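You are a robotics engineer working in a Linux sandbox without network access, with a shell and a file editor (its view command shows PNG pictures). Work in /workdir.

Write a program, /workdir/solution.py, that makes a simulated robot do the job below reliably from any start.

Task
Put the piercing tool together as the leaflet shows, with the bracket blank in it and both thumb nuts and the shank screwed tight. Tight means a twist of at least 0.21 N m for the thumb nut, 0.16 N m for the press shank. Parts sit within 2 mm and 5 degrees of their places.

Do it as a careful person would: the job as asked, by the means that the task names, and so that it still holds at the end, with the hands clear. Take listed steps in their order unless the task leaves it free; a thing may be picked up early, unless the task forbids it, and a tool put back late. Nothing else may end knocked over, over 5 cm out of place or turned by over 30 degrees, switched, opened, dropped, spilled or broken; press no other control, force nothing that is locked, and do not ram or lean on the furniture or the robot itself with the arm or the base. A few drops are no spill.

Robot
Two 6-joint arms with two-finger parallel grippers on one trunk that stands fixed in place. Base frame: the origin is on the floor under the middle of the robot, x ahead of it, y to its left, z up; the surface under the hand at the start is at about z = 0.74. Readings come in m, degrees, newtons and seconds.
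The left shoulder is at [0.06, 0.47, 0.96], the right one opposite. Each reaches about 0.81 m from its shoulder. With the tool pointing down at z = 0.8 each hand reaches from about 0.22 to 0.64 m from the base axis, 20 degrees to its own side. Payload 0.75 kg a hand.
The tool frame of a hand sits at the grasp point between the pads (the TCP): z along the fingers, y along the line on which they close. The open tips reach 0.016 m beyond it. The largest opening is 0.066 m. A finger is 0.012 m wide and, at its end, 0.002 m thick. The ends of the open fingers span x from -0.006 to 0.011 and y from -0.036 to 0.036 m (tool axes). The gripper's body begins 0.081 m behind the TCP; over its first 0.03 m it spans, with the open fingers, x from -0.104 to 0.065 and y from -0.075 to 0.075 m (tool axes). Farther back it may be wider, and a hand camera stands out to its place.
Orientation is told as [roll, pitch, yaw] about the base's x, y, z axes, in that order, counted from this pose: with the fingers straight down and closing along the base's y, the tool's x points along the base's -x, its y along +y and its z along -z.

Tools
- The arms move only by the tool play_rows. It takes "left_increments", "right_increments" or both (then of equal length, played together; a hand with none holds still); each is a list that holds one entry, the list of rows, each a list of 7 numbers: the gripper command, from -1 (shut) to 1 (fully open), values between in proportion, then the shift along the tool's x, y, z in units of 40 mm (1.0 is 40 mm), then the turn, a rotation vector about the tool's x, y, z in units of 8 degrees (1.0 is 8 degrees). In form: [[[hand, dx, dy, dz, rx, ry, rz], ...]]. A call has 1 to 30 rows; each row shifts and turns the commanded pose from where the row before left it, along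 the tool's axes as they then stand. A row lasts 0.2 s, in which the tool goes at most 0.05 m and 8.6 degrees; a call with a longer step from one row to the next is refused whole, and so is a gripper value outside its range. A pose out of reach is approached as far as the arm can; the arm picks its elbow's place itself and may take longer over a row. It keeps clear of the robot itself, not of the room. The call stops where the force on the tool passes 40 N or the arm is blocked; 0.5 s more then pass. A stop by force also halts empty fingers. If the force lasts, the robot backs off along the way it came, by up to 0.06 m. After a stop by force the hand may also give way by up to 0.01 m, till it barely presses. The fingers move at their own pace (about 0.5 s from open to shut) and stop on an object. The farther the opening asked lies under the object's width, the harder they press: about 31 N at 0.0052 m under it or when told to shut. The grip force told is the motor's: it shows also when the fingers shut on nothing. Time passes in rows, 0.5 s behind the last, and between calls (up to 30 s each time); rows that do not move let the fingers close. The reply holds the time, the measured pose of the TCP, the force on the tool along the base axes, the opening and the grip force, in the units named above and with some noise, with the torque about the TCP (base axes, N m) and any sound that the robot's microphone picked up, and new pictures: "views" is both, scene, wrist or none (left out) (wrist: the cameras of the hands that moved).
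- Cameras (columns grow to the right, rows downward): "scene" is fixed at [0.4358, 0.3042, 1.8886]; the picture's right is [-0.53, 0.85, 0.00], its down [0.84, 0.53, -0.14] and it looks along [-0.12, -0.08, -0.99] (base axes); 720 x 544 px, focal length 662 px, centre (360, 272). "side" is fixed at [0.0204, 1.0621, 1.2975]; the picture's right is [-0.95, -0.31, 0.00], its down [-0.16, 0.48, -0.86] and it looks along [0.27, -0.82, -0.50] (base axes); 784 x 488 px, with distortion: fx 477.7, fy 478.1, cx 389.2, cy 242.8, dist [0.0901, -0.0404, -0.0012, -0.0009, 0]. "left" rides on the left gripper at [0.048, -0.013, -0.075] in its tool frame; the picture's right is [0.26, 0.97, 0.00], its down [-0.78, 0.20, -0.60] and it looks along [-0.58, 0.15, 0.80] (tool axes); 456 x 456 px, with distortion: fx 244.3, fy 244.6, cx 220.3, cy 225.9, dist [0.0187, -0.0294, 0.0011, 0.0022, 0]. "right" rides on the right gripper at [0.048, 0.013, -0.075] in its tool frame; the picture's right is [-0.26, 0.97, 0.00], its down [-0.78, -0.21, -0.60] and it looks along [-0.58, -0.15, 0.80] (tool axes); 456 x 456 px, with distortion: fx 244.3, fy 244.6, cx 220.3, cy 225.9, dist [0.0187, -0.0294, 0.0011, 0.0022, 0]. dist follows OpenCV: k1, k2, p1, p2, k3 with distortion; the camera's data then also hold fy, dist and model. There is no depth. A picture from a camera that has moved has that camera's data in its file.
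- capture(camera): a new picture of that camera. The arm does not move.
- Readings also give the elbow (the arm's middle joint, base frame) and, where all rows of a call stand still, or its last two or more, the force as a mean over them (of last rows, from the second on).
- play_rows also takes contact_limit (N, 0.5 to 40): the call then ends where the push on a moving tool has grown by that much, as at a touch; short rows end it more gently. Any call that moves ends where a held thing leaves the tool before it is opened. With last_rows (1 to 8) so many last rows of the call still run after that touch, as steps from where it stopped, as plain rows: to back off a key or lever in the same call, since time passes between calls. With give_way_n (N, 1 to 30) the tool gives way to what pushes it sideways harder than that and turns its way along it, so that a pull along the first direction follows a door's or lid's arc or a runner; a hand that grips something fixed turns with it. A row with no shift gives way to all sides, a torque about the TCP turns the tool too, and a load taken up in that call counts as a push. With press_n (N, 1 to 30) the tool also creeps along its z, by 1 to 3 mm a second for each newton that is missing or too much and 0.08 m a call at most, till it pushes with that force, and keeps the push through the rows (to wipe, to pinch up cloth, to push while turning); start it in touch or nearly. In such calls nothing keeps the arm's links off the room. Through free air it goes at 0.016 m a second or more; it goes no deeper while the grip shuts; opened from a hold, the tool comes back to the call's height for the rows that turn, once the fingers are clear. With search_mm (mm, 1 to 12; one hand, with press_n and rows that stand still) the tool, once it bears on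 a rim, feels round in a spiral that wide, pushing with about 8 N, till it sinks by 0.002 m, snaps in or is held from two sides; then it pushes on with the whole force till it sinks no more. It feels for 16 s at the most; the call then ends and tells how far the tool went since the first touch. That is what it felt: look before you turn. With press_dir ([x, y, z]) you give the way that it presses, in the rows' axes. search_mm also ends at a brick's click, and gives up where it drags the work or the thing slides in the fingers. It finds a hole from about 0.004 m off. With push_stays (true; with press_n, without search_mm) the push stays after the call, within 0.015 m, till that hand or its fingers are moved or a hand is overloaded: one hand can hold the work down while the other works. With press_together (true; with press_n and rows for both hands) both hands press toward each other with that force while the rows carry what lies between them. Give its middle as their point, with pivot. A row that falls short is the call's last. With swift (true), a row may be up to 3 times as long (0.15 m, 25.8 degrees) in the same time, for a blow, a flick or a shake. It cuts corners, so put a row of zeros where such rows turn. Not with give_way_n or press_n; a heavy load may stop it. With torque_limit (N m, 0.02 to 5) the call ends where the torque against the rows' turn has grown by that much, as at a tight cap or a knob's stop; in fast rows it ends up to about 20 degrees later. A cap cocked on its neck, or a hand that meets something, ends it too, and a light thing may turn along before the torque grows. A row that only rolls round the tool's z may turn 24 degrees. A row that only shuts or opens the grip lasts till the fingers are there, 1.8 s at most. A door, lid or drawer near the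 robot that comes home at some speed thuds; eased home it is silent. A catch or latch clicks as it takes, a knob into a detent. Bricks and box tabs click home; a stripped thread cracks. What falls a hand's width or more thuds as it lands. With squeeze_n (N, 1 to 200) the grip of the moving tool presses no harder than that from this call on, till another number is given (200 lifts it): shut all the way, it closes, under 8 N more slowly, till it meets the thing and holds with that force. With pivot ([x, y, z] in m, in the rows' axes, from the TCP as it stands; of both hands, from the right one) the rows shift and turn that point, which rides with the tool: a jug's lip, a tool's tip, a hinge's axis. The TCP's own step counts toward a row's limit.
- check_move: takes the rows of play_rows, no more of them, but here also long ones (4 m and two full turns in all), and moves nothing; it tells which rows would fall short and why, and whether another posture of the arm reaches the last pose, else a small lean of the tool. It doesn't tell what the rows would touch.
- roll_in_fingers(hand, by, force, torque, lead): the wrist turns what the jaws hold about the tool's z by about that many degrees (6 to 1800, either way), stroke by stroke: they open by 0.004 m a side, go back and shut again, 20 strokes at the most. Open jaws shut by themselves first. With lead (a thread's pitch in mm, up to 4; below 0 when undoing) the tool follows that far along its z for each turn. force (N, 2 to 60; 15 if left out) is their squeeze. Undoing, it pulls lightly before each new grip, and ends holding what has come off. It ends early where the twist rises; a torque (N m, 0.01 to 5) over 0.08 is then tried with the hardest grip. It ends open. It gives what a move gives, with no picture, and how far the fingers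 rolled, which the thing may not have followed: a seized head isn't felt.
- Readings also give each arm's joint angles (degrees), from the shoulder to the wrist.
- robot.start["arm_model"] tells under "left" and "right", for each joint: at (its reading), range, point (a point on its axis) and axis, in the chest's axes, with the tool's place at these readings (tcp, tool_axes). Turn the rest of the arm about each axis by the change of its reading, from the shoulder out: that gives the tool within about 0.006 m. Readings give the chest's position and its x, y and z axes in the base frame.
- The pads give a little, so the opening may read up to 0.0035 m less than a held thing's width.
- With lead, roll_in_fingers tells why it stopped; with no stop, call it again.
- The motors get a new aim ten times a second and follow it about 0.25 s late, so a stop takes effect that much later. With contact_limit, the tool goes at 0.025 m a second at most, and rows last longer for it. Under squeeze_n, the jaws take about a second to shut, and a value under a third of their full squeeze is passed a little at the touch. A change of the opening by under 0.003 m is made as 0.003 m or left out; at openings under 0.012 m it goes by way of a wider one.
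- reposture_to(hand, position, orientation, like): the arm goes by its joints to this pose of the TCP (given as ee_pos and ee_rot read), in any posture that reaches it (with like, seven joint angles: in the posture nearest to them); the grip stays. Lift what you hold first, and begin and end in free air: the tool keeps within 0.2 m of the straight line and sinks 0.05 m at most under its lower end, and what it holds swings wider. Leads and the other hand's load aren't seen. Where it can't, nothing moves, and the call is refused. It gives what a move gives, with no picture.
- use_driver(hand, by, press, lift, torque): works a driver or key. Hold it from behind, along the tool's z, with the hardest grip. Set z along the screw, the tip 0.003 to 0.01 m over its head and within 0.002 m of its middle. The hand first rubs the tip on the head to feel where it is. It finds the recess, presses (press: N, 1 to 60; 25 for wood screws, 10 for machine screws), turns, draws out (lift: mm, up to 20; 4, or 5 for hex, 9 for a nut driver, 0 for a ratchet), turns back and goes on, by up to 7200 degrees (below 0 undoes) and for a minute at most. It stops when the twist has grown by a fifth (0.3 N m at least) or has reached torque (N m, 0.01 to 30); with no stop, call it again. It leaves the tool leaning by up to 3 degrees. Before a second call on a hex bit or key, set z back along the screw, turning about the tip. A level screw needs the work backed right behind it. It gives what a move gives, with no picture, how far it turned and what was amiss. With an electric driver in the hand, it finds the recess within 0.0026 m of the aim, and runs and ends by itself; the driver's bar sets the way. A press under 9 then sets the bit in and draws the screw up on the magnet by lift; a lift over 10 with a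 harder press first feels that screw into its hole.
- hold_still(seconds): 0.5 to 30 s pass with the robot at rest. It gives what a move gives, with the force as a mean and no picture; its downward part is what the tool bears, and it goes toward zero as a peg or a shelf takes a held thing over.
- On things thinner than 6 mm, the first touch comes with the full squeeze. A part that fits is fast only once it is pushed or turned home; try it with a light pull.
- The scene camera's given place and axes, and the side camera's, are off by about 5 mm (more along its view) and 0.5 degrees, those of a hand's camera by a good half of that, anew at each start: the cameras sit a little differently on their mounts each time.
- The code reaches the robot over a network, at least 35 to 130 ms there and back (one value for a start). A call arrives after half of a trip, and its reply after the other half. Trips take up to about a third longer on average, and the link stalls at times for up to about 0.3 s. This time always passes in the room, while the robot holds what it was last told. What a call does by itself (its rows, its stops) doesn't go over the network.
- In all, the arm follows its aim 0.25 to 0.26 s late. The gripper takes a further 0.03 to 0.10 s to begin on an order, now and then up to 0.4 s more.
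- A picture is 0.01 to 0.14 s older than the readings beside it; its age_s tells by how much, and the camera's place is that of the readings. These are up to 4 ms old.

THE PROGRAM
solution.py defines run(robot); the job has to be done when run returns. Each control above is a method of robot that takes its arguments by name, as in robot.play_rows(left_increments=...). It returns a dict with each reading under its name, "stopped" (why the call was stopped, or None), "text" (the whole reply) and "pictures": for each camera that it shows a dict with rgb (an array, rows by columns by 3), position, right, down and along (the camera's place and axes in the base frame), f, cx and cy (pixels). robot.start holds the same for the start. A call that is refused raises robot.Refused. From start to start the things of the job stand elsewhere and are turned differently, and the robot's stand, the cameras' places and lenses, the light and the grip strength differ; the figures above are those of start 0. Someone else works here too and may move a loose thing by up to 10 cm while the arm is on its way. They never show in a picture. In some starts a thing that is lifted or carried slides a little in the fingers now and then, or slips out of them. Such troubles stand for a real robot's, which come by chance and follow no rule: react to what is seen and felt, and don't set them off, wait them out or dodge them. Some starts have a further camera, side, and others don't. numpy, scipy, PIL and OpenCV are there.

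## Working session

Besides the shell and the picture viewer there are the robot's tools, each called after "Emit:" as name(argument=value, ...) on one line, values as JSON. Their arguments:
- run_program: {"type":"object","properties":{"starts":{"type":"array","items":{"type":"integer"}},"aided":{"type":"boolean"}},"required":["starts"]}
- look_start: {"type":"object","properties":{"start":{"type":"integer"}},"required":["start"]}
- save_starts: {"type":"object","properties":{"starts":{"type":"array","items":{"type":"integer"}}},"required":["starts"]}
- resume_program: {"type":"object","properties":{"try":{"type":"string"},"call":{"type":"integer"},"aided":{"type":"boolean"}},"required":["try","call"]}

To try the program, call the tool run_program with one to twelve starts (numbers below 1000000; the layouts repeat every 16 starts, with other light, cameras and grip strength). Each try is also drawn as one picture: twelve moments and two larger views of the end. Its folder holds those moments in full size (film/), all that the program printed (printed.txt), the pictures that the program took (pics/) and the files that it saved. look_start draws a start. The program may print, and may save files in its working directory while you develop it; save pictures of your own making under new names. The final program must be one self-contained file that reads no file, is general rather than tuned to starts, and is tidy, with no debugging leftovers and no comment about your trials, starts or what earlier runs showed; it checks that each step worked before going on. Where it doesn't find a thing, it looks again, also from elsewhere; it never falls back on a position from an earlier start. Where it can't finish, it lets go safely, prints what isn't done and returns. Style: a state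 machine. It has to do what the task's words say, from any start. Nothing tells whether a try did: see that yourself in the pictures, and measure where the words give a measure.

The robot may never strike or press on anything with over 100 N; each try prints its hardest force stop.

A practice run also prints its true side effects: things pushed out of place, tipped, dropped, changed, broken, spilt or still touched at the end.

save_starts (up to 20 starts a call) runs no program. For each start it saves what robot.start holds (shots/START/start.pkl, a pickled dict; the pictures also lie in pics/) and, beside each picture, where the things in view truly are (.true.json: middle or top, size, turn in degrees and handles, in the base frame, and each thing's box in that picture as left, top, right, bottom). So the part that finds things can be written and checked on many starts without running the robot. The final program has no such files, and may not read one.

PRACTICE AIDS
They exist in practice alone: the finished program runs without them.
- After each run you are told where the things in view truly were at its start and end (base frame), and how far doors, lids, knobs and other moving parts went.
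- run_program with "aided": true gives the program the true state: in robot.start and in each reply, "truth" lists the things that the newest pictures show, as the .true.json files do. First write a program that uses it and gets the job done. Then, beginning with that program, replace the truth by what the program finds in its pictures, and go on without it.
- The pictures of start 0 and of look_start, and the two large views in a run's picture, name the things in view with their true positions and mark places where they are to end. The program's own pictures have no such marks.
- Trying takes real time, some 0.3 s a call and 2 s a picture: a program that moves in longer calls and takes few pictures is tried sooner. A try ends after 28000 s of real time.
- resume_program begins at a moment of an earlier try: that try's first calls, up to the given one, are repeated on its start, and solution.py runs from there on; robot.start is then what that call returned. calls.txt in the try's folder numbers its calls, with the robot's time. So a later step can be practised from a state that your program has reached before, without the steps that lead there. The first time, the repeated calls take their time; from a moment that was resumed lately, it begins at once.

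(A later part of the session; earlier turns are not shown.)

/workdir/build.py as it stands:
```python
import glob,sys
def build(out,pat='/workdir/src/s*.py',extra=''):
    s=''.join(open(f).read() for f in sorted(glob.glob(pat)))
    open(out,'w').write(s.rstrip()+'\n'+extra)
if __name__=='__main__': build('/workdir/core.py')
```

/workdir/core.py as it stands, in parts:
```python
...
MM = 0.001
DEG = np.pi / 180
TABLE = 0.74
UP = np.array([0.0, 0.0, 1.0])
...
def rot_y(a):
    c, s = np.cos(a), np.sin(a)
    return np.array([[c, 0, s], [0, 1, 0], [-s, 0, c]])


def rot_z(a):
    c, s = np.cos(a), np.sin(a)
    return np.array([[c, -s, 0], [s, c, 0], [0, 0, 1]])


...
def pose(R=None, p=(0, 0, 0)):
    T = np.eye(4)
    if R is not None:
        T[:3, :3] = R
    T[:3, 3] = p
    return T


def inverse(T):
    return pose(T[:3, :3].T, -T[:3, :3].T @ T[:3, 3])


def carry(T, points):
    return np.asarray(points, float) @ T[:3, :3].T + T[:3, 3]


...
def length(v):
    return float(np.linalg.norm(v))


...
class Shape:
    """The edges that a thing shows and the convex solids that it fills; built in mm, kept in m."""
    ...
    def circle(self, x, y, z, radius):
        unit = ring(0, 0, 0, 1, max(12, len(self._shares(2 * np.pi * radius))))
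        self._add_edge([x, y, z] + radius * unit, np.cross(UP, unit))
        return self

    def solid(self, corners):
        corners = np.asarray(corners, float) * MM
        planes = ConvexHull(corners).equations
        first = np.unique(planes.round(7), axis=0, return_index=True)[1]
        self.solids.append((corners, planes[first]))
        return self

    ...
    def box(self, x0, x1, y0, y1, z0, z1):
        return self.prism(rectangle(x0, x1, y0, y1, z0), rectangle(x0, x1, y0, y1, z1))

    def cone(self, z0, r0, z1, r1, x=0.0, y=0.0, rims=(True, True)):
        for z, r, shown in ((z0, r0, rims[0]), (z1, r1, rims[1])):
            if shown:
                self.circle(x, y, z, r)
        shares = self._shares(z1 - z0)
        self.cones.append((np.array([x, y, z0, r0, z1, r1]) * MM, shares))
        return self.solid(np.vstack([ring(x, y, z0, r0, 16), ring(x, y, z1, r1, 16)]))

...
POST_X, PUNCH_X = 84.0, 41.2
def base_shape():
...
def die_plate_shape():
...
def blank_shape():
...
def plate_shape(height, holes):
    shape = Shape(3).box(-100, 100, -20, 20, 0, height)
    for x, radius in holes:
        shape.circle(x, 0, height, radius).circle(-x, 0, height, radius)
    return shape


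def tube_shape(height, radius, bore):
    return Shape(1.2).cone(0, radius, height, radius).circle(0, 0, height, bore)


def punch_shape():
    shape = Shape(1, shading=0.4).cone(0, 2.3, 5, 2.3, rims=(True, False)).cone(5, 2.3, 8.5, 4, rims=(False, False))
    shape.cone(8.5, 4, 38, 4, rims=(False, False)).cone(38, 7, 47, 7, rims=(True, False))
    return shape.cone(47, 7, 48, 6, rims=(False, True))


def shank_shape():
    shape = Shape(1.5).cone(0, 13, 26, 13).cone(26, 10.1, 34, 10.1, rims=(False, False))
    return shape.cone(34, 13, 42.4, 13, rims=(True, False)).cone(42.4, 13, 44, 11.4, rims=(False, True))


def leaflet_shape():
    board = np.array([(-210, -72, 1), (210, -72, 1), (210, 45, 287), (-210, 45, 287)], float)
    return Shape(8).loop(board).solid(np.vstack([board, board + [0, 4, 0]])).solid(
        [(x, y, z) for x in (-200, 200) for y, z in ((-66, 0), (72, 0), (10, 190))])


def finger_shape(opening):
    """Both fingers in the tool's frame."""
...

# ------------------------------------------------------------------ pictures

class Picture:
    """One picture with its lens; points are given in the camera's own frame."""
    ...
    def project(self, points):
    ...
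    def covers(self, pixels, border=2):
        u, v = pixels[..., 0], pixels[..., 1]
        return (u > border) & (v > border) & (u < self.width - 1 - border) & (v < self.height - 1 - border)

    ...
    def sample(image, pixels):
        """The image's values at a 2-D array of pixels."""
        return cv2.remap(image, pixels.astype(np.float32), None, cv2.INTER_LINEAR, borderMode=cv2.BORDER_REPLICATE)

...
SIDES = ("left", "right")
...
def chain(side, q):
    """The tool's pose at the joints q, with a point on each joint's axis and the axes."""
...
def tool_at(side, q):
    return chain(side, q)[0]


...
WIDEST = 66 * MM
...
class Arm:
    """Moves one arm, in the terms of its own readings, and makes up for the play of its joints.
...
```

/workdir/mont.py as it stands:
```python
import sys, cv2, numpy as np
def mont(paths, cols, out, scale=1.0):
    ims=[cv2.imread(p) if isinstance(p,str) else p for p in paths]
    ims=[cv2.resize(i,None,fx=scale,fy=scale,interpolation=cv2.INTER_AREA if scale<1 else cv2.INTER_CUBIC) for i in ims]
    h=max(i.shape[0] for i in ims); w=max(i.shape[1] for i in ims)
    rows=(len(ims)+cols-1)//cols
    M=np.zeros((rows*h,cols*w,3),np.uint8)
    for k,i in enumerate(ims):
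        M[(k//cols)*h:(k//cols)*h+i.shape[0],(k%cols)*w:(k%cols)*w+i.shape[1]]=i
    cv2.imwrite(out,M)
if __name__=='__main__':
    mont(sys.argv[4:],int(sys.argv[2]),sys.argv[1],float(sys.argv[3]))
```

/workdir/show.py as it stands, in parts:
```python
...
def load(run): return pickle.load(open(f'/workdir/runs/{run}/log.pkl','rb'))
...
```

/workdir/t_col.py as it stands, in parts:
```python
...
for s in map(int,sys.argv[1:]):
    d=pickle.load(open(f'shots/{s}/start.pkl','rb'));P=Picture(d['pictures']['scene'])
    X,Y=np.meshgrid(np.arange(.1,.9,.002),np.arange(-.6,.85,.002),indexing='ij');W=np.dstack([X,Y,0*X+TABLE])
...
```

View /workdir/v/a.png

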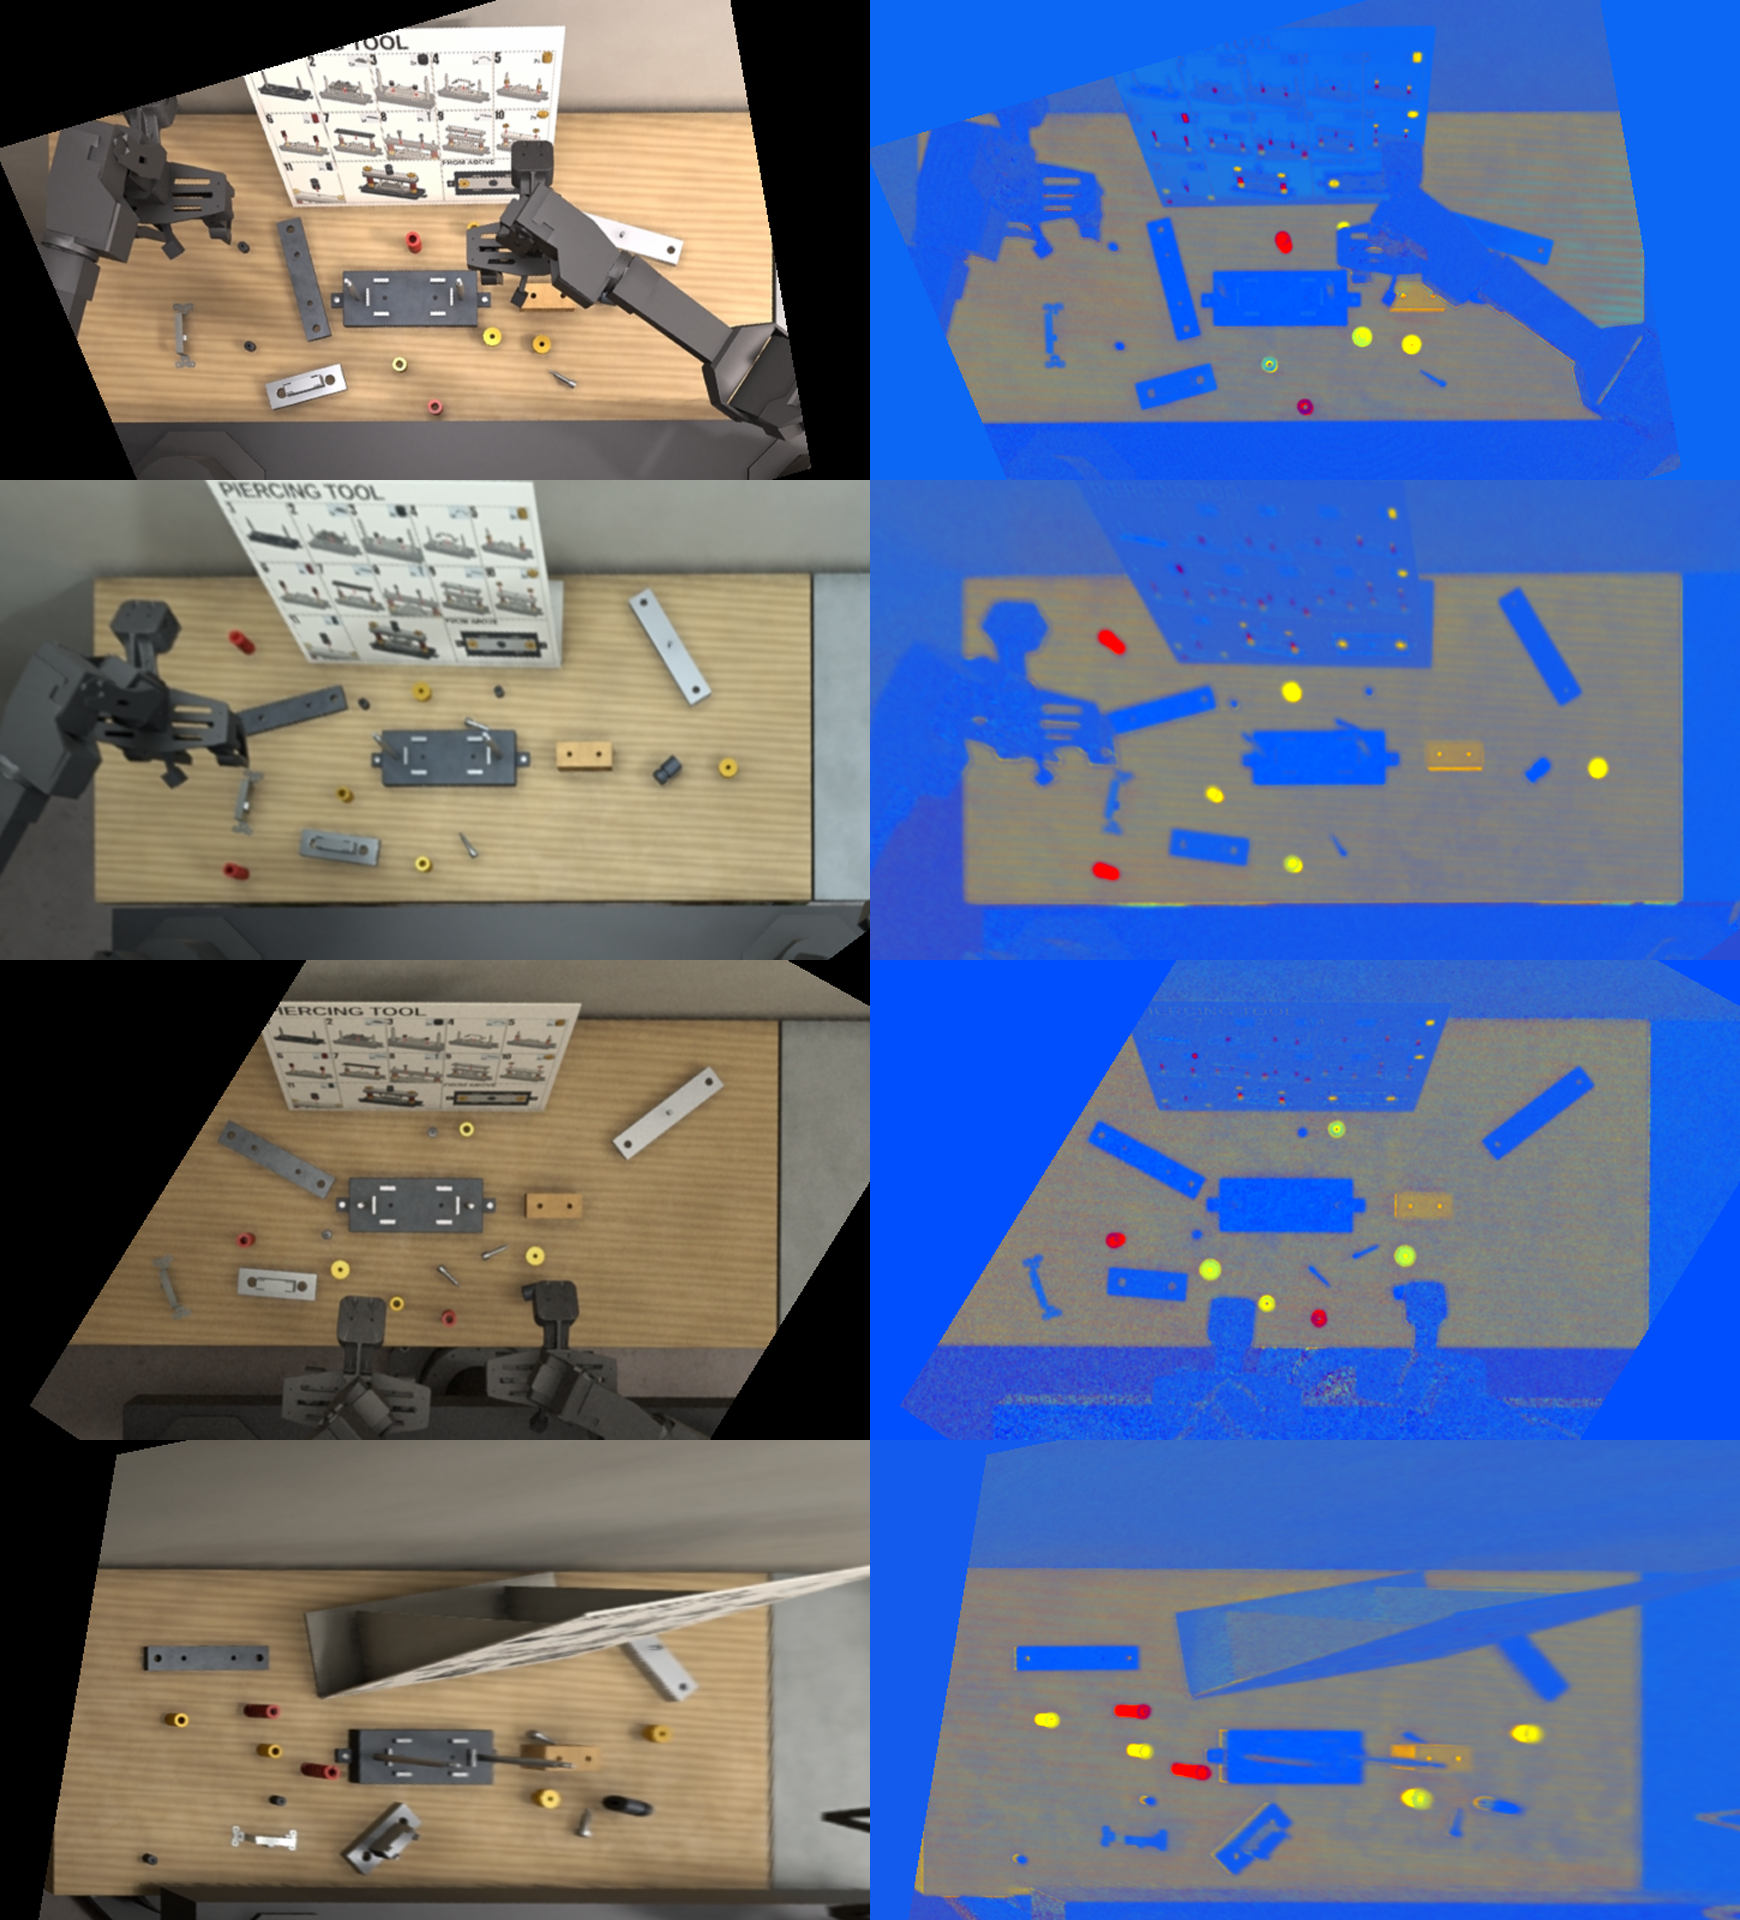

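```bash
cd /workdir && cat > src/s27_kinds.py <<'E'
class Rest:
    """A way of resting on the table: the thing's pose there, and the turn after which it looks the same."""

    def __init__(self, period, R=None, shift=(0, 0, 0)):
        self.period = period * DEG
        self.pose = pose(R, np.array(shift) * MM)

    def at(self, x, y, yaw):
        return pose(rot_z(yaw), (x, y, TABLE)) @ self.pose


def lying(height, radius, period=360):
    return Rest(period, rot_y(90 * DEG), (-height / 2, 0, radius))


class Grip:
    """How a part is held, in its own frame: across y at the middle, the fingers nowhere below lowest."""

    def __init__(self, width, middle, lowest, x=0.0):
        self.width, self.lowest = width * MM, lowest * MM
        self.middle = np.array([x, 0.0, middle]) * MM


class Kind:
    def __init__(self, name, shape, colour, rests, grip=None):
        self.name, self.shape, self.colour, self.rests, self.grip = name, shape, colour, rests, grip
        self.period = rests[0].period
        self.round = self.period == 0


LEAFLET = Kind("leaflet", leaflet_shape(), "steel", [Rest(360)])
BASE = Kind("base", base_shape(), "steel", [Rest(180)])
BLOCK = Kind("wooden block", Shape(2).box(-45, 45, -20, 20, 0, 28).circle(24, 0, 28, 4.25).circle(-24, 0, 28, 4.25),
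             "orange", [Rest(180)])
DIE_PLATE = Kind("die plate", die_plate_shape(), "steel", [Rest(180)], Grip(43.4, 6, 1.5))
BUSH = Kind("die bush", tube_shape(14, 8, 2.5), "steel", [Rest(0), lying(14, 8, 180)], Grip(16, 10, 6))
BLANK = Kind("bracket blank", blank_shape(), "steel", [Rest(360)], Grip(11.5, 19.6, 15.5, x=-5))
SPACER = Kind("brass spacer", tube_shape(20, 11, 6.5), "brass", [Rest(0), lying(20, 11, 180)], Grip(22, 14, 8))
SPRING = Kind("die spring", tube_shape(38, 11.5, 6.5), "red", [Rest(0), lying(38, 11.5, 180)], Grip(23, 29, 20))
PUNCH_PLATE = Kind("punch plate", plate_shape(10, [(POST_X, 6.5), (PUNCH_X, 4.45)]), "steel", [Rest(180)], Grip(40, 6, 1.5))
PUNCH = Kind("piercing punch", punch_shape(), "steel", [Rest(0), Rest(360, rot_y(83 * DEG), (-24, 0, 2.3))], Grip(14, 43, 35))
TOP_PLATE = Kind("top plate", plate_shape(15, [(POST_X, 6.2)]).cone(15, 3.9, 25.3, 3.9, rims=(False, True)), "steel",
                 [Rest(180)], Grip(40, 8, 2))
NUT = Kind("thumb nut", tube_shape(15, 14.7, 4.1), "brass", [Rest(0)], Grip(29, 9, 3))
SHANK = Kind("press shank", shank_shape(), "steel", [Rest(0), lying(44, 13)], Grip(26, 20, 8))
KINDS = [LEAFLET, BASE, BLOCK, DIE_PLATE, BUSH, BLANK, SPACER, SPRING, PUNCH_PLATE, PUNCH, TOP_PLATE, NUT, SHANK]


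E
cat > src/s50_table.py <<'E'
# ------------------------------------------------------------------ finding things on the table

CELL = 2 * MM
MAP_CORNER, MAP_SIZE = np.array([-0.1, -0.9]), (560, 950)  # rows run along x, columns along y
MAP_POINTS = np.dstack([*np.meshgrid(*[c + CELL * np.arange(n) for c, n in zip(MAP_CORNER, MAP_SIZE)], indexing="ij"),
                        np.full(MAP_SIZE, TABLE)]).astype(np.float32)


def disc(radius):
    size = 2 * int(round(radius / CELL)) + 1
    return cv2.getStructuringElement(cv2.MORPH_ELLIPSE, (size, size))


def fill_hull(image, cells, value=1):
    """Fills the convex hull of (row, column) points, given with fractions."""
    hull = cv2.convexHull(np.round(np.clip(cells[:, ::-1], -8000, 8000) * 16).astype(np.int32))
    cv2.fillConvexPoly(image, hull, value, cv2.LINE_8, 4)


def ramp(values, low, high):
    return np.clip((values - low) / (high - low), 0, 1).astype(np.float32)


class Find:
    """A kind of thing that may rest at a place, with how well its silhouette explains what is seen there."""

    def __init__(self, kind, rest, place, gain, likeness):
        self.kind, self.rest, self.place, self.gain, self.likeness = kind, rest, place, gain, likeness
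        self.pose = rest.at(*place)


class TableView:
    """A picture laid out on the table's plane, with a measure of what is not bare wood."""

    def __init__(self, picture, camera, screens):
        self.eye = camera[:3, 3]
        seen = carry(inverse(camera), MAP_POINTS)
        pixels = picture.project(seen)
        sharp = (np.linalg.norm(seen, axis=2) * np.sqrt(np.linalg.norm(seen, axis=2) / (self.eye[2] - TABLE))
                 < 3.4 * MM * picture.focal[0])
        self.known = picture.covers(pixels) & (seen[..., 2] > 0.02) & sharp
        for shape, T, margin in screens:
            self.known &= ~self.silhouette(shape, T, margin)
        logs = np.log(picture.sample(cv2.GaussianBlur(picture.rgb, (0, 0), 0.8), pixels) + 8)
        warmth, greenness = logs[..., 0] - logs[..., 2], 2 * logs[..., 1] - logs[..., 0] - logs[..., 2]
        x, y = MAP_POINTS[..., 0], MAP_POINTS[..., 1]
        middle = self.known & (x > 0.2) & (x < 0.75) & (y > -0.4) & (y < 0.7)
        if middle.sum() < 500:
            middle = np.ones(MAP_SIZE, bool)
        wood = middle & (warmth > np.percentile(warmth[middle], 80) - 0.15)
        warmth, greenness = warmth - np.median(warmth[wood]), greenness - np.median(greenness[wood])
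        self.wood = self._largest_areas(self.known & (np.abs(warmth) < 0.12) & (np.abs(greenness) < 0.09))
        top = np.zeros(MAP_SIZE, np.uint8)
        if self.wood.any():
            fill_hull(top, np.argwhere(self.wood & ~ndimage.binary_erosion(self.wood)))
        self.top = top > 0
        self.known &= cv2.erode(top, disc(4 * MM)) > 0
        light, weight = logs.mean(2), self.wood.astype(np.float32)
        near = [cv2.blur(m, (17, 17)) + 0.01 * cv2.blur(m, (81, 81)) for m in (light * weight, weight)]
        self.light = light - near[0] / np.maximum(near[1], 1e-6)
        brass, red = ramp(greenness, 0.09, 0.22), ramp(-greenness, 0.25, 0.5)
        self.matter = np.max([ramp(-warmth, 0.07, 0.27), ramp(-self.light, 0.35, 0.7), ramp(self.light, 0.2, 0.45), brass, red], 0)
        self.colours = {"brass": brass, "red": red, "steel": np.clip(self.matter - brass - red, 0, 1),
                        "orange": ramp(warmth, 0.05, 0.12) * (1 - brass) * (1 - red)}

    @staticmethod
    def _largest_areas(mask):
        _, labels, stats, _ = cv2.connectedComponentsWithStats(cv2.morphologyEx(mask.astype(np.uint8), cv2.MORPH_OPEN, disc(4 * MM)))
        return (labels > 0) & (stats[labels, cv2.CC_STAT_AREA] * CELL ** 2 > 0.004)

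    def _cast(self, shape, T):
        """For each solid, the cells on which its corners fall as seen from the eye."""
        for corners, _ in shape.solids:
            points = carry(T, corners)
            stretch = (self.eye[2] - TABLE) / np.maximum(self.eye[2] - points[:, 2:], 4 * MM)
            yield (self.eye[:2] + (points[:, :2] - self.eye[:2]) * stretch - MAP_CORNER) / CELL

    def silhouette(self, shape, T, margin=0.0):
        mask = np.zeros(MAP_SIZE, np.uint8)
        for cells in self._cast(shape, T):
            fill_hull(mask, cells)
        return (cv2.dilate(mask, disc(margin)) if margin else mask) > 0

    def _template(self, shape, T):
        """The softened silhouette with a border, and the cell at which it begins."""
        solids = list(self._cast(shape, T))
        cells = np.vstack(solids)
        low = np.maximum(np.floor(cells.min(0)).astype(int) - 5, -200)
        size = np.minimum(np.ceil(cells.max(0)).astype(int) + 6, np.array(MAP_SIZE) + 200) - low
        fine = 3 if size.max() < 150 else 1
        mask = np.zeros(np.maximum(size, 1) * fine, np.float32)
        for cells in solids:
            fill_hull(mask, (cells - low + 0.5) * fine - 0.5)
        mask = cv2.resize(mask, None, fx=1 / fine, fy=1 / fine, interpolation=cv2.INTER_AREA)
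        return cv2.GaussianBlur(mask, (0, 0), 0.6), low

    @staticmethod
    def _window(image, low, size):
        return cv2.warpAffine(image, np.array([[1.0, 0, -low[1]], [0, 1.0, -low[0]]]), (int(size[1]), int(size[0])),
                              flags=cv2.INTER_NEAREST)

    def match(self, kind, rest, place, reach, yaws, free):
        """The best place for kind within reach of place, judged on the free cells; None if nothing there is like it."""
        weight = free.astype(np.float32)
        matter = (self.colours["orange"] if kind.colour == "orange" else self.matter) * weight
        least_seen, slack, best = 0.12 if kind is LEAFLET else 0.62, np.ceil(np.ones(2) * reach / CELL).astype(int), None
        for yaw in yaws:
            template, low = self._template(kind.shape, rest.at(place[0], place[1], yaw))
            window = low - slack, np.array(template.shape) + 2 * slack
            overlap = cv2.matchTemplate(self._window(matter, *window), template, cv2.TM_CCORR)
            energy = np.maximum(cv2.matchTemplate(self._window(weight, *window), template ** 2, cv2.TM_CCORR), 1e-3)
            seen = energy / max((template ** 2).sum(), 1e-3)
            gain = np.where(seen > least_seen, overlap ** 2 / energy * (1 if kind is LEAFLET else np.sqrt(seen)), 0)
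            step = np.array(np.unravel_index(gain.argmax(), gain.shape))
            if gain.max() > (best[0] if best else 0):
                best = gain.max(), yaw, step - slack, template, low, overlap[tuple(step)], energy[tuple(step)]
        if best is None:
            return None
        gain, yaw, step, template, low, overlap, energy = best
        around = self._window(matter, low + step, template.shape) * cv2.dilate((template > 0.5).astype(np.uint8), disc(8 * MM))
        colour = self._window(self.colours[kind.colour] * weight, low + step, template.shape)
        likeness = overlap / np.sqrt(energy * (around ** 2).sum() + 1e-6)
        if overlap < (0.4 if energy < 250 else 0.6) * energy or likeness < 0.72 or (colour * template).sum() < 0.4 * overlap:
            return None
        return Find(kind, rest, (*(np.array(place[:2]) + step * CELL), yaw), gain, likeness)

    def match_all_ways(self, kind, rest, place, reach, free):
        stride = np.clip(4 * MM / kind.shape.radius, 4 * DEG, 12 * DEG)
        yaws = np.arange(-125, -54, 5) * DEG if kind is LEAFLET else np.arange(0, rest.period + 1e-6, stride)
        find = self.match(kind, rest, place, reach, yaws, free)
        for _ in range(2):
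            if find:
                yaws = find.place[2] + (np.linspace(-1, 1, 7) * stride if rest.period else np.zeros(1))
                find = self.match(kind, rest, find.place, 0.15 * kind.shape.radius + 4 * MM, yaws, free)
        return find

    def search(self, kinds, free):
        """What rests on the free cells: of the kinds, those that explain the patches there best."""
        finds, free, tried = [], free.copy(), {}
        for _ in range(3):
            rivals = []
            for colour in sorted({kind.colour for kind in kinds}):
                patches = cv2.morphologyEx(((self.colours[colour] > 0.4) & free).astype(np.uint8), cv2.MORPH_CLOSE, disc(2 * MM))
                for column, row, columns, rows, area in cv2.connectedComponentsWithStats(patches)[2][1:]:
                    key = colour, column, row, columns, rows, area
                    if area >= 14 and key not in tried:
                        tried[key] = self._explain([k for k in kinds if k.colour == colour], key, free)
                        rivals += tried[key]
            for find in sorted(rivals, key=lambda rival: -rival.gain):
                cells = self.silhouette(find.kind.shape, find.pose)
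                if (free & cells).sum() > 0.7 * (self.known & cells).sum() or find.kind is LEAFLET:
                    if not (find.kind is LEAFLET and any(other.kind is LEAFLET for other in finds)):
                        finds.append(find)
                        free &= ~self.silhouette(find.kind.shape, find.pose, 12 * MM if find.kind is LEAFLET else 4 * MM)
        return finds

    def _explain(self, kinds, patch, free):
        _, column, row, columns, rows, area = patch
        middle = MAP_CORNER + CELL * np.array([row + rows / 2, column + columns / 2])
        finds = []
        for kind in kinds:
            for rest in kind.rests[kind is PUNCH:]:
                height = carry(rest.pose, kind.shape.middle)[2] * (kind is not LEAFLET)
                place = middle + (self.eye[:2] - middle) * min(height / (self.eye[2] - TABLE), 0.8)
                size = self._template(kind.shape, rest.at(*place, -90 * DEG))[0].sum()
                if (0.1 if kind is LEAFLET else 0.3) * size < area < 14 * size:
                    reach = CELL * np.array([rows, columns]) / 2 + 0.25 * kind.shape.radius
                    finds.append(self.match_all_ways(kind, rest, place, reach, free))
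        return [find for find in finds if find]

    def lightness(self, shape, T):
        cells = self.silhouette(shape, T) & self.known
        return float(np.median(self.light[cells])) if cells.any() else 0.0


E
cat > src/s42_body.py <<'E'
# ------------------------------------------------------------------ the robot's own body (mm)

TRUNK = Shape(50).box(-330, 168, -640, 640, 775, 835)
HAND_BODY = Shape(50).box(-104, 65, -75, 75, -111, -81).box(-130, 45, -45, 45, -215, -111)


def arm_shape(side, q):
    """Rough solids round the links of an arm, in the base frame."""
    T, points, _ = chain(side, q)
    shape, cube = Shape(), 45 * (np.indices((2, 2, 2)).reshape(3, -1).T * 2 - 1)
    for a, b in ((points[0] - 0.1 * UP, points[0]), points[1:3], points[2:4]):
        shape.solid(np.vstack([a / MM + cube, b / MM + cube]))
    for corners, _ in HAND_BODY.solids + finger_shape(WIDEST).solids:
        shape.solid(carry(T, corners) / MM)
    return shape


E
cat > t_find.py <<'E'
import build; build.build('core.py')
from core import *
import pickle,sys,json,glob,time
from mont import mont
class R: pass
def truth(s):
    T={}
    for f in glob.glob(f'shots/{s}/pics/*.true.json'):
        for x in json.load(open(f))['things']: T[(x['name'],tuple(x['centre']))]=x
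    return list(T.values())
def draw(V,finds):
    a=(V.matter*V.known*200+~V.known*60).astype(np.uint8);a=np.dstack([a]*3)
    for f in finds:
        c=cv2.findContours(V.silhouette(f.kind.shape,f.pose).astype(np.uint8),cv2.RETR_EXTERNAL,cv2.CHAIN_APPROX_NONE)[0];cv2.drawContours(a,c,-1,(0,0,255),1)
    a=np.ascontiguousarray(a[::-1,::-1])
    for f in finds:
        r,c=np.array(MAP_SIZE)-(np.array(f.place[:2])-MAP_CORNER)/CELL;cv2.putText(a,f.kind.name.split()[-1][:3]+f.kind.name[:1]+str(f.kind.rests.index(f.rest)),(int(c)+6,int(r)-6),0,.4,(0,255,0),1)
    return a[70:450,100:780]
if __name__=='__main__':
  I=[]
  for s in map(int,sys.argv[1:]):
    d=pickle.load(open(f'shots/{s}/start.pkl','rb'));P=Picture(d['pictures']['scene']);r=R();r.start=d;t0=time.process_time()
    sc=[(TRUNK,np.eye(4),8*MM)]+[(arm_shape(h,Arm(r,h).joints),np.eye(4),8*MM) for h in SIDES]
    V=TableView(P,P.told_pose,sc);F=V.search(KINDS,V.known);T=truth(s);out=[];used=set()
    for f in F:
        c=carry(f.pose,f.kind.shape.middle);k=min(range(len(T)),key=lambda i:length(c[:2]-T[i]['centre'][:2]));e=length(c[:2]-T[k]['centre'][:2])
        if f.kind in(BASE,BLOCK,LEAFLET): out.append(f'{f.kind.name[:6]}({f.place[0]:.3f},{f.place[1]:.3f},{f.place[2]/DEG:.0f})');continue
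        if 'plate' in f.kind.name and f.kind is not DIE_PLATE: out.append(f"{T[k]['name'][:3]}:{V.lightness(f.kind.shape,f.pose):.2f}");used.add(k);continue
        if e>.03 or T[k]['name']!=f.kind.name or f.kind.rests.index(f.rest)!=(f.kind in(PUNCH,SHANK)): out.append(f"!{f.kind.name}/{f.kind.rests.index(f.rest)}~{T[k]['name']}:{e*1e3:.0f}:{f.likeness:.2f}")
        used.add(k)
    print(s,'%.1fs'%(time.process_time()-t0),' '.join(out),'| missing',[T[k]['name'][-5:] for k in range(len(T)) if k not in used and T[k]['name']!='leaflet'],'far %.3f'%(MAP_POINTS[V.top][:,0].max()))
    I.append(draw(V,F))
  mont(I[:12],3,'v/a.png',.95)
E
python t_find.py 0 1 2 3 4 5 7 8 11 12 13 14 6 9 10 15
```

```text
0 3.5s leafle(0.611,0.196,-89) base(0.386,0.150,91) top:0.52 !press shank/1~punch plate:56:0.79 !brass spacer/1~brass spacer:7:0.94 !press shank/0~brass spacer:6:0.87 !press shank/0~thumb nut:91:0.80 !press shank/1~punch plate:92:0.91 !die bush/1~punch plate:21:0.88 | missing ['blank', 'punch', 'pring', 'punch', 'b nut'] far 0.692
1 2.6s leafle(0.631,0.154,-89) base(0.399,0.165,91) pun:-0.20 !die bush/1~die bush:15:0.94 | missing ['plate', 'pacer', ' bush', 'punch', 'shank'] far 0.712
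2 3.7s leafle(0.771,-0.024,-89) base(0.537,-0.000,89) top:0.49 pun:-0.27 wooden(0.538,-0.225,90) !die bush/1~die bush:6:0.94 !brass spacer/1~brass spacer:6:0.81 | missing [] far 0.850
3 3.1s leafle(0.661,0.148,-90) base(0.432,0.117,89) !press shank/1~top plate:73:0.89 !brass spacer/1~brass spacer:11:0.96 !piercing punch/1~bracket blank:9:0.84 !brass spacer/1~brass spacer:13:0.95 !die bush/1~die bush:12:0.93 !piercing punch/1~brass spacer:108:0.74 pun:-0.02 !die bush/1~top plate:94:0.93 !die bush/1~top plate:39:0.89 | missing ['punch', 'b nut', 'shank'] far 0.746
4 3.1s leafle(0.706,0.309,-90) base(0.475,0.203,89) top:0.42 pun:-0.10 wooden(0.475,-0.019,90) !press shank/1~die plate:54:0.95 !brass spacer/1~brass spacer:10:0.97 | missing ['pacer', 'b nut', 'shank'] far 0.782
5 3.6s leafle(0.709,0.146,-91) base(0.483,0.146,91) top:0.41 pun:0.11 wooden(0.484,-0.080,90) !press shank/0~brass spacer:10:0.84 | missing [' bush', 'pring'] far 0.796
7 2.9s leafle(0.717,0.145,-91) base(0.483,0.156,89) pun:-0.28 wooden(0.482,-0.069,90) !brass spacer/1~brass spacer:3:0.96 !brass spacer/1~thumb nut:10:0.93 !die bush/1~die bush:1:0.96 top:0.45 | missing ['plate', 'blank', ' bush'] far 0.798
8 3.9s leafle(0.661,0.121,-91) base(0.433,0.097,91) top:0.28 pun:-0.38 wooden(0.432,-0.128,90) !brass spacer/1~brass spacer:7:0.97 !die bush/1~die bush:11:0.88 !die bush/1~die bush:8:0.90 !piercing punch/1~piercing punch:106:0.74 !die bush/1~piercing punch:6:0.89 | missing [] far 0.742
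11 3.3s leafle(0.720,0.153,-90) base(0.490,0.156,89) top:0.48 pun:-0.03 wooden(0.489,-0.069,90) !brass spacer/1~brass spacer:6:0.95 | missing ['pacer', 'shank'] far 0.800
12 3.7s leafle(0.570,0.131,-81) base(0.373,0.159,89) pun:-0.13 !die spring/1~die spring:14:0.97 !die spring/1~die spring:12:0.97 !brass spacer/1~thumb nut:14:0.96 !die bush/0~press shank:19:0.86 !die bush/1~die bush:11:0.95 !die bush/1~top plate:34:0.78 | missing ['b nut'] far 0.684
13 2.6s leafle(0.451,-0.016,-50) !press shank/0~die plate:9:0.74 !piercing punch/1~thumb nut:75:0.91 !die bush/1~die bush:3:0.95 !die bush/1~bracket blank:53:0.92 !die bush/1~piercing punch:20:0.75 !press shank/1~die plate:44:0.81 !press shank/1~thumb nut:90:0.96 !piercing punch/1~die plate:45:0.81 !piercing punch/1~thumb nut:86:0.94 | missing ['plate', 'plate', 'pacer', 'pring', 'punch', 'pacer', 'shank'] far 0.694
14 3.0s top:0.25 base(0.632,-0.226,72) !press shank/1~brass spacer:87:0.88 !press shank/1~die spring:52:0.86 !piercing punch/1~thumb nut:82:0.92 !piercing punch/1~die spring:63:0.93 !piercing punch/1~die spring:80:0.84 !piercing punch/1~top plate:176:0.98 !die bush/1~die spring:28:0.89 | missing ['plate', ' bush', 'punch', 'b nut'] far 0.724
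6 3.0s base(0.619,0.129,93) base(0.439,0.100,91) !die plate/0~top plate:52:0.98 !press shank/1~bracket blank:42:0.87 !die bush/1~die bush:9:0.93 !die bush/1~piercing punch:4:0.79 !press shank/1~bracket blank:124:0.88 | missing ['plate', ' bush', 'pacer', 'pring', 'punch', 'b nut', 'shank'] far 0.754
9 3.4s leafle(0.661,0.099,-90) base(0.436,0.097,89) !die plate/0~punch plate:37:0.98 wooden(0.435,-0.125,90) !brass spacer/1~thumb nut:10:0.88 !die bush/1~die bush:3:0.93 top:0.60 | missing ['pring', 'pacer'] far 0.746
10 3.5s leafle(0.581,0.040,-89) pun:-0.25 bra:-0.36 !die plate/0~top plate:47:0.97 !die bush/1~die bush:6:0.97 !die bush/1~die bush:9:0.92 !die plate/0~punch plate:150:0.88 !piercing punch/1~top plate:49:0.96 !die bush/1~thumb nut:119:0.97 | missing ['punch', 'b nut', 'shank'] far 0.690
15 3.5s leafle(0.611,0.042,-91) base(0.436,0.173,89) top:0.29 !press shank/1~bracket blank:36:0.84 !brass spacer/1~brass spacer:5:0.96 !press shank/1~punch plate:97:0.90 !die bush/1~die bush:4:0.94 !press shank/1~die plate:54:0.95 !press shank/0~die plate:52:0.89 !press shank/0~die bush:124:1.00 !die bush/1~die bush:79:0.84 | missing ['punch', 'b nut', 'shank'] far 0.744
```

View /workdir/v/a.png

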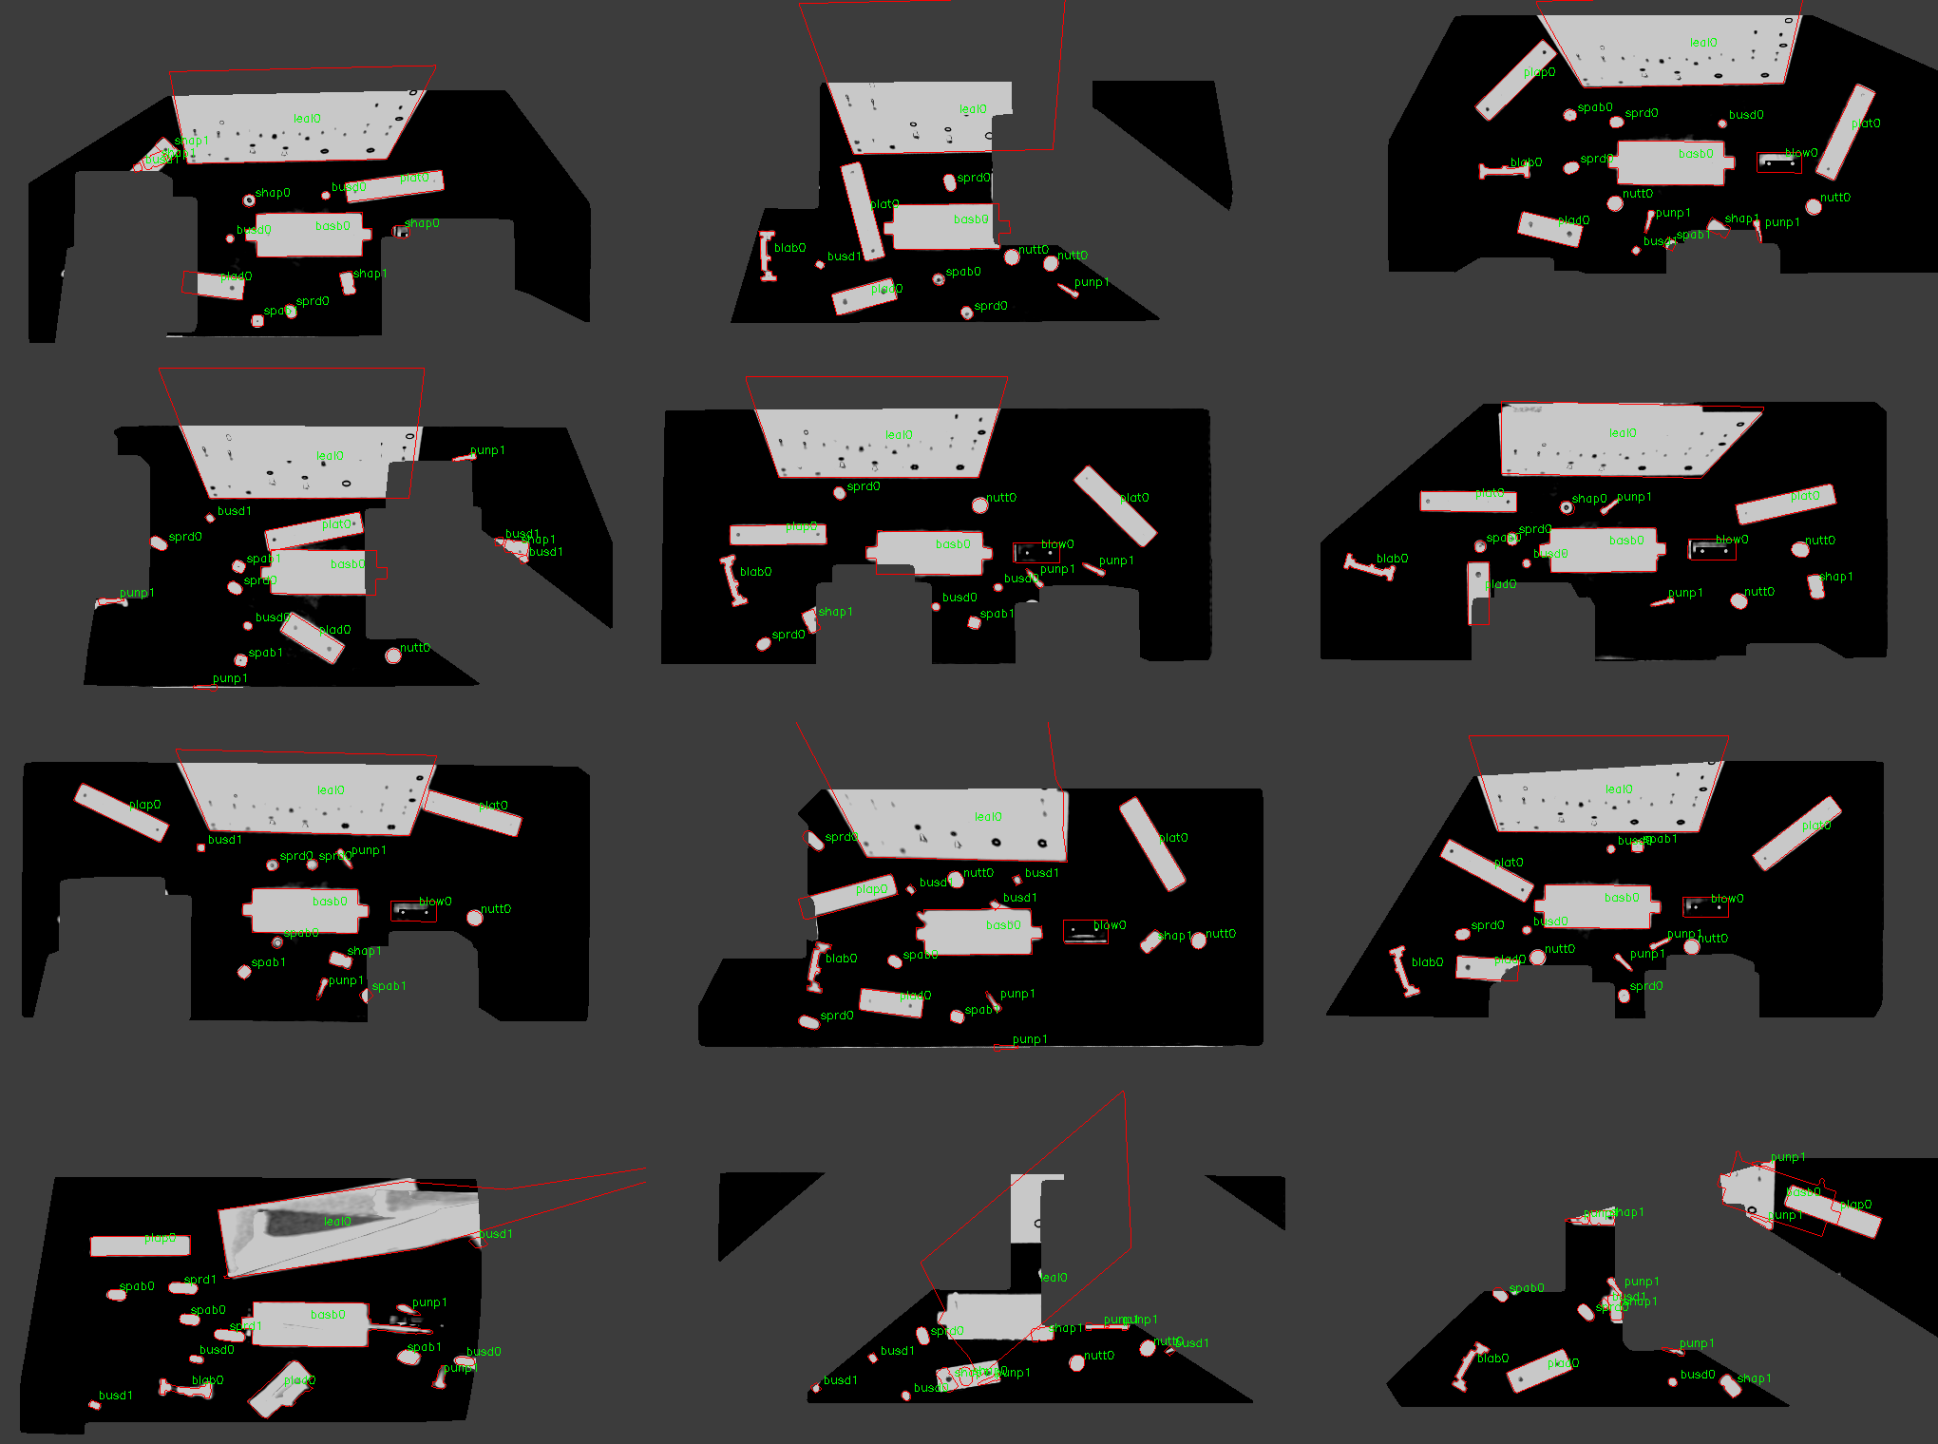

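```bash
cd /workdir && cat > t_grip.py <<'E'
from core import *
import pickle
from mont import mont
class R: pass
def view(s,cam,h,plane,off,sc=3):
    d=pickle.load(open(f'shots/{s}/start.pkl','rb'));P=Picture(d['pictures'][cam]);r=R();r.start=d;T=tool_at(h,Arm(r,h).joints)
    U,V=np.meshgrid(np.arange(-140,90,1/sc),np.arange(-200,30,1/sc) if plane=='xz' else np.arange(-115,115,1/sc))
    W=(np.dstack([U,0*U+off,V]) if plane=='xz' else np.dstack([U,V,0*U+off]))*MM
    im=P.sample(P.rgb,P.project(carry(inverse(P.told_pose)@T,W)));im=np.ascontiguousarray((255*(im/255)**.5).astype(np.uint8)[...,::-1])
    for u in range(-140,90,20):
        for v in range(-200,120,20): cv2.circle(im,(int((u+140)*sc),int((v-V.min())*sc)),3 if u==0 or v==0 else 2,(0,0,255) if u==0 or v==0 else (0,255,0),-1)
    e=carry(inverse(T),P.told_pose[:3,3]);cv2.putText(im,f'{s} {cam} {h} eye {np.round(e,2)}',(5,20),0,.6,(0,255,255),1);return im
mont([view(0,'side','left','xz',0),view(10,'side','left','xz',0),view(12,'scene','left','xz',0),view(9,'scene','left','xy',-90),view(0,'scene','right','xy',-90),view(13,'scene','right','xy',-90)],3,'v/a.png',.9)
E
python t_grip.py
```

```text
(no output)
```

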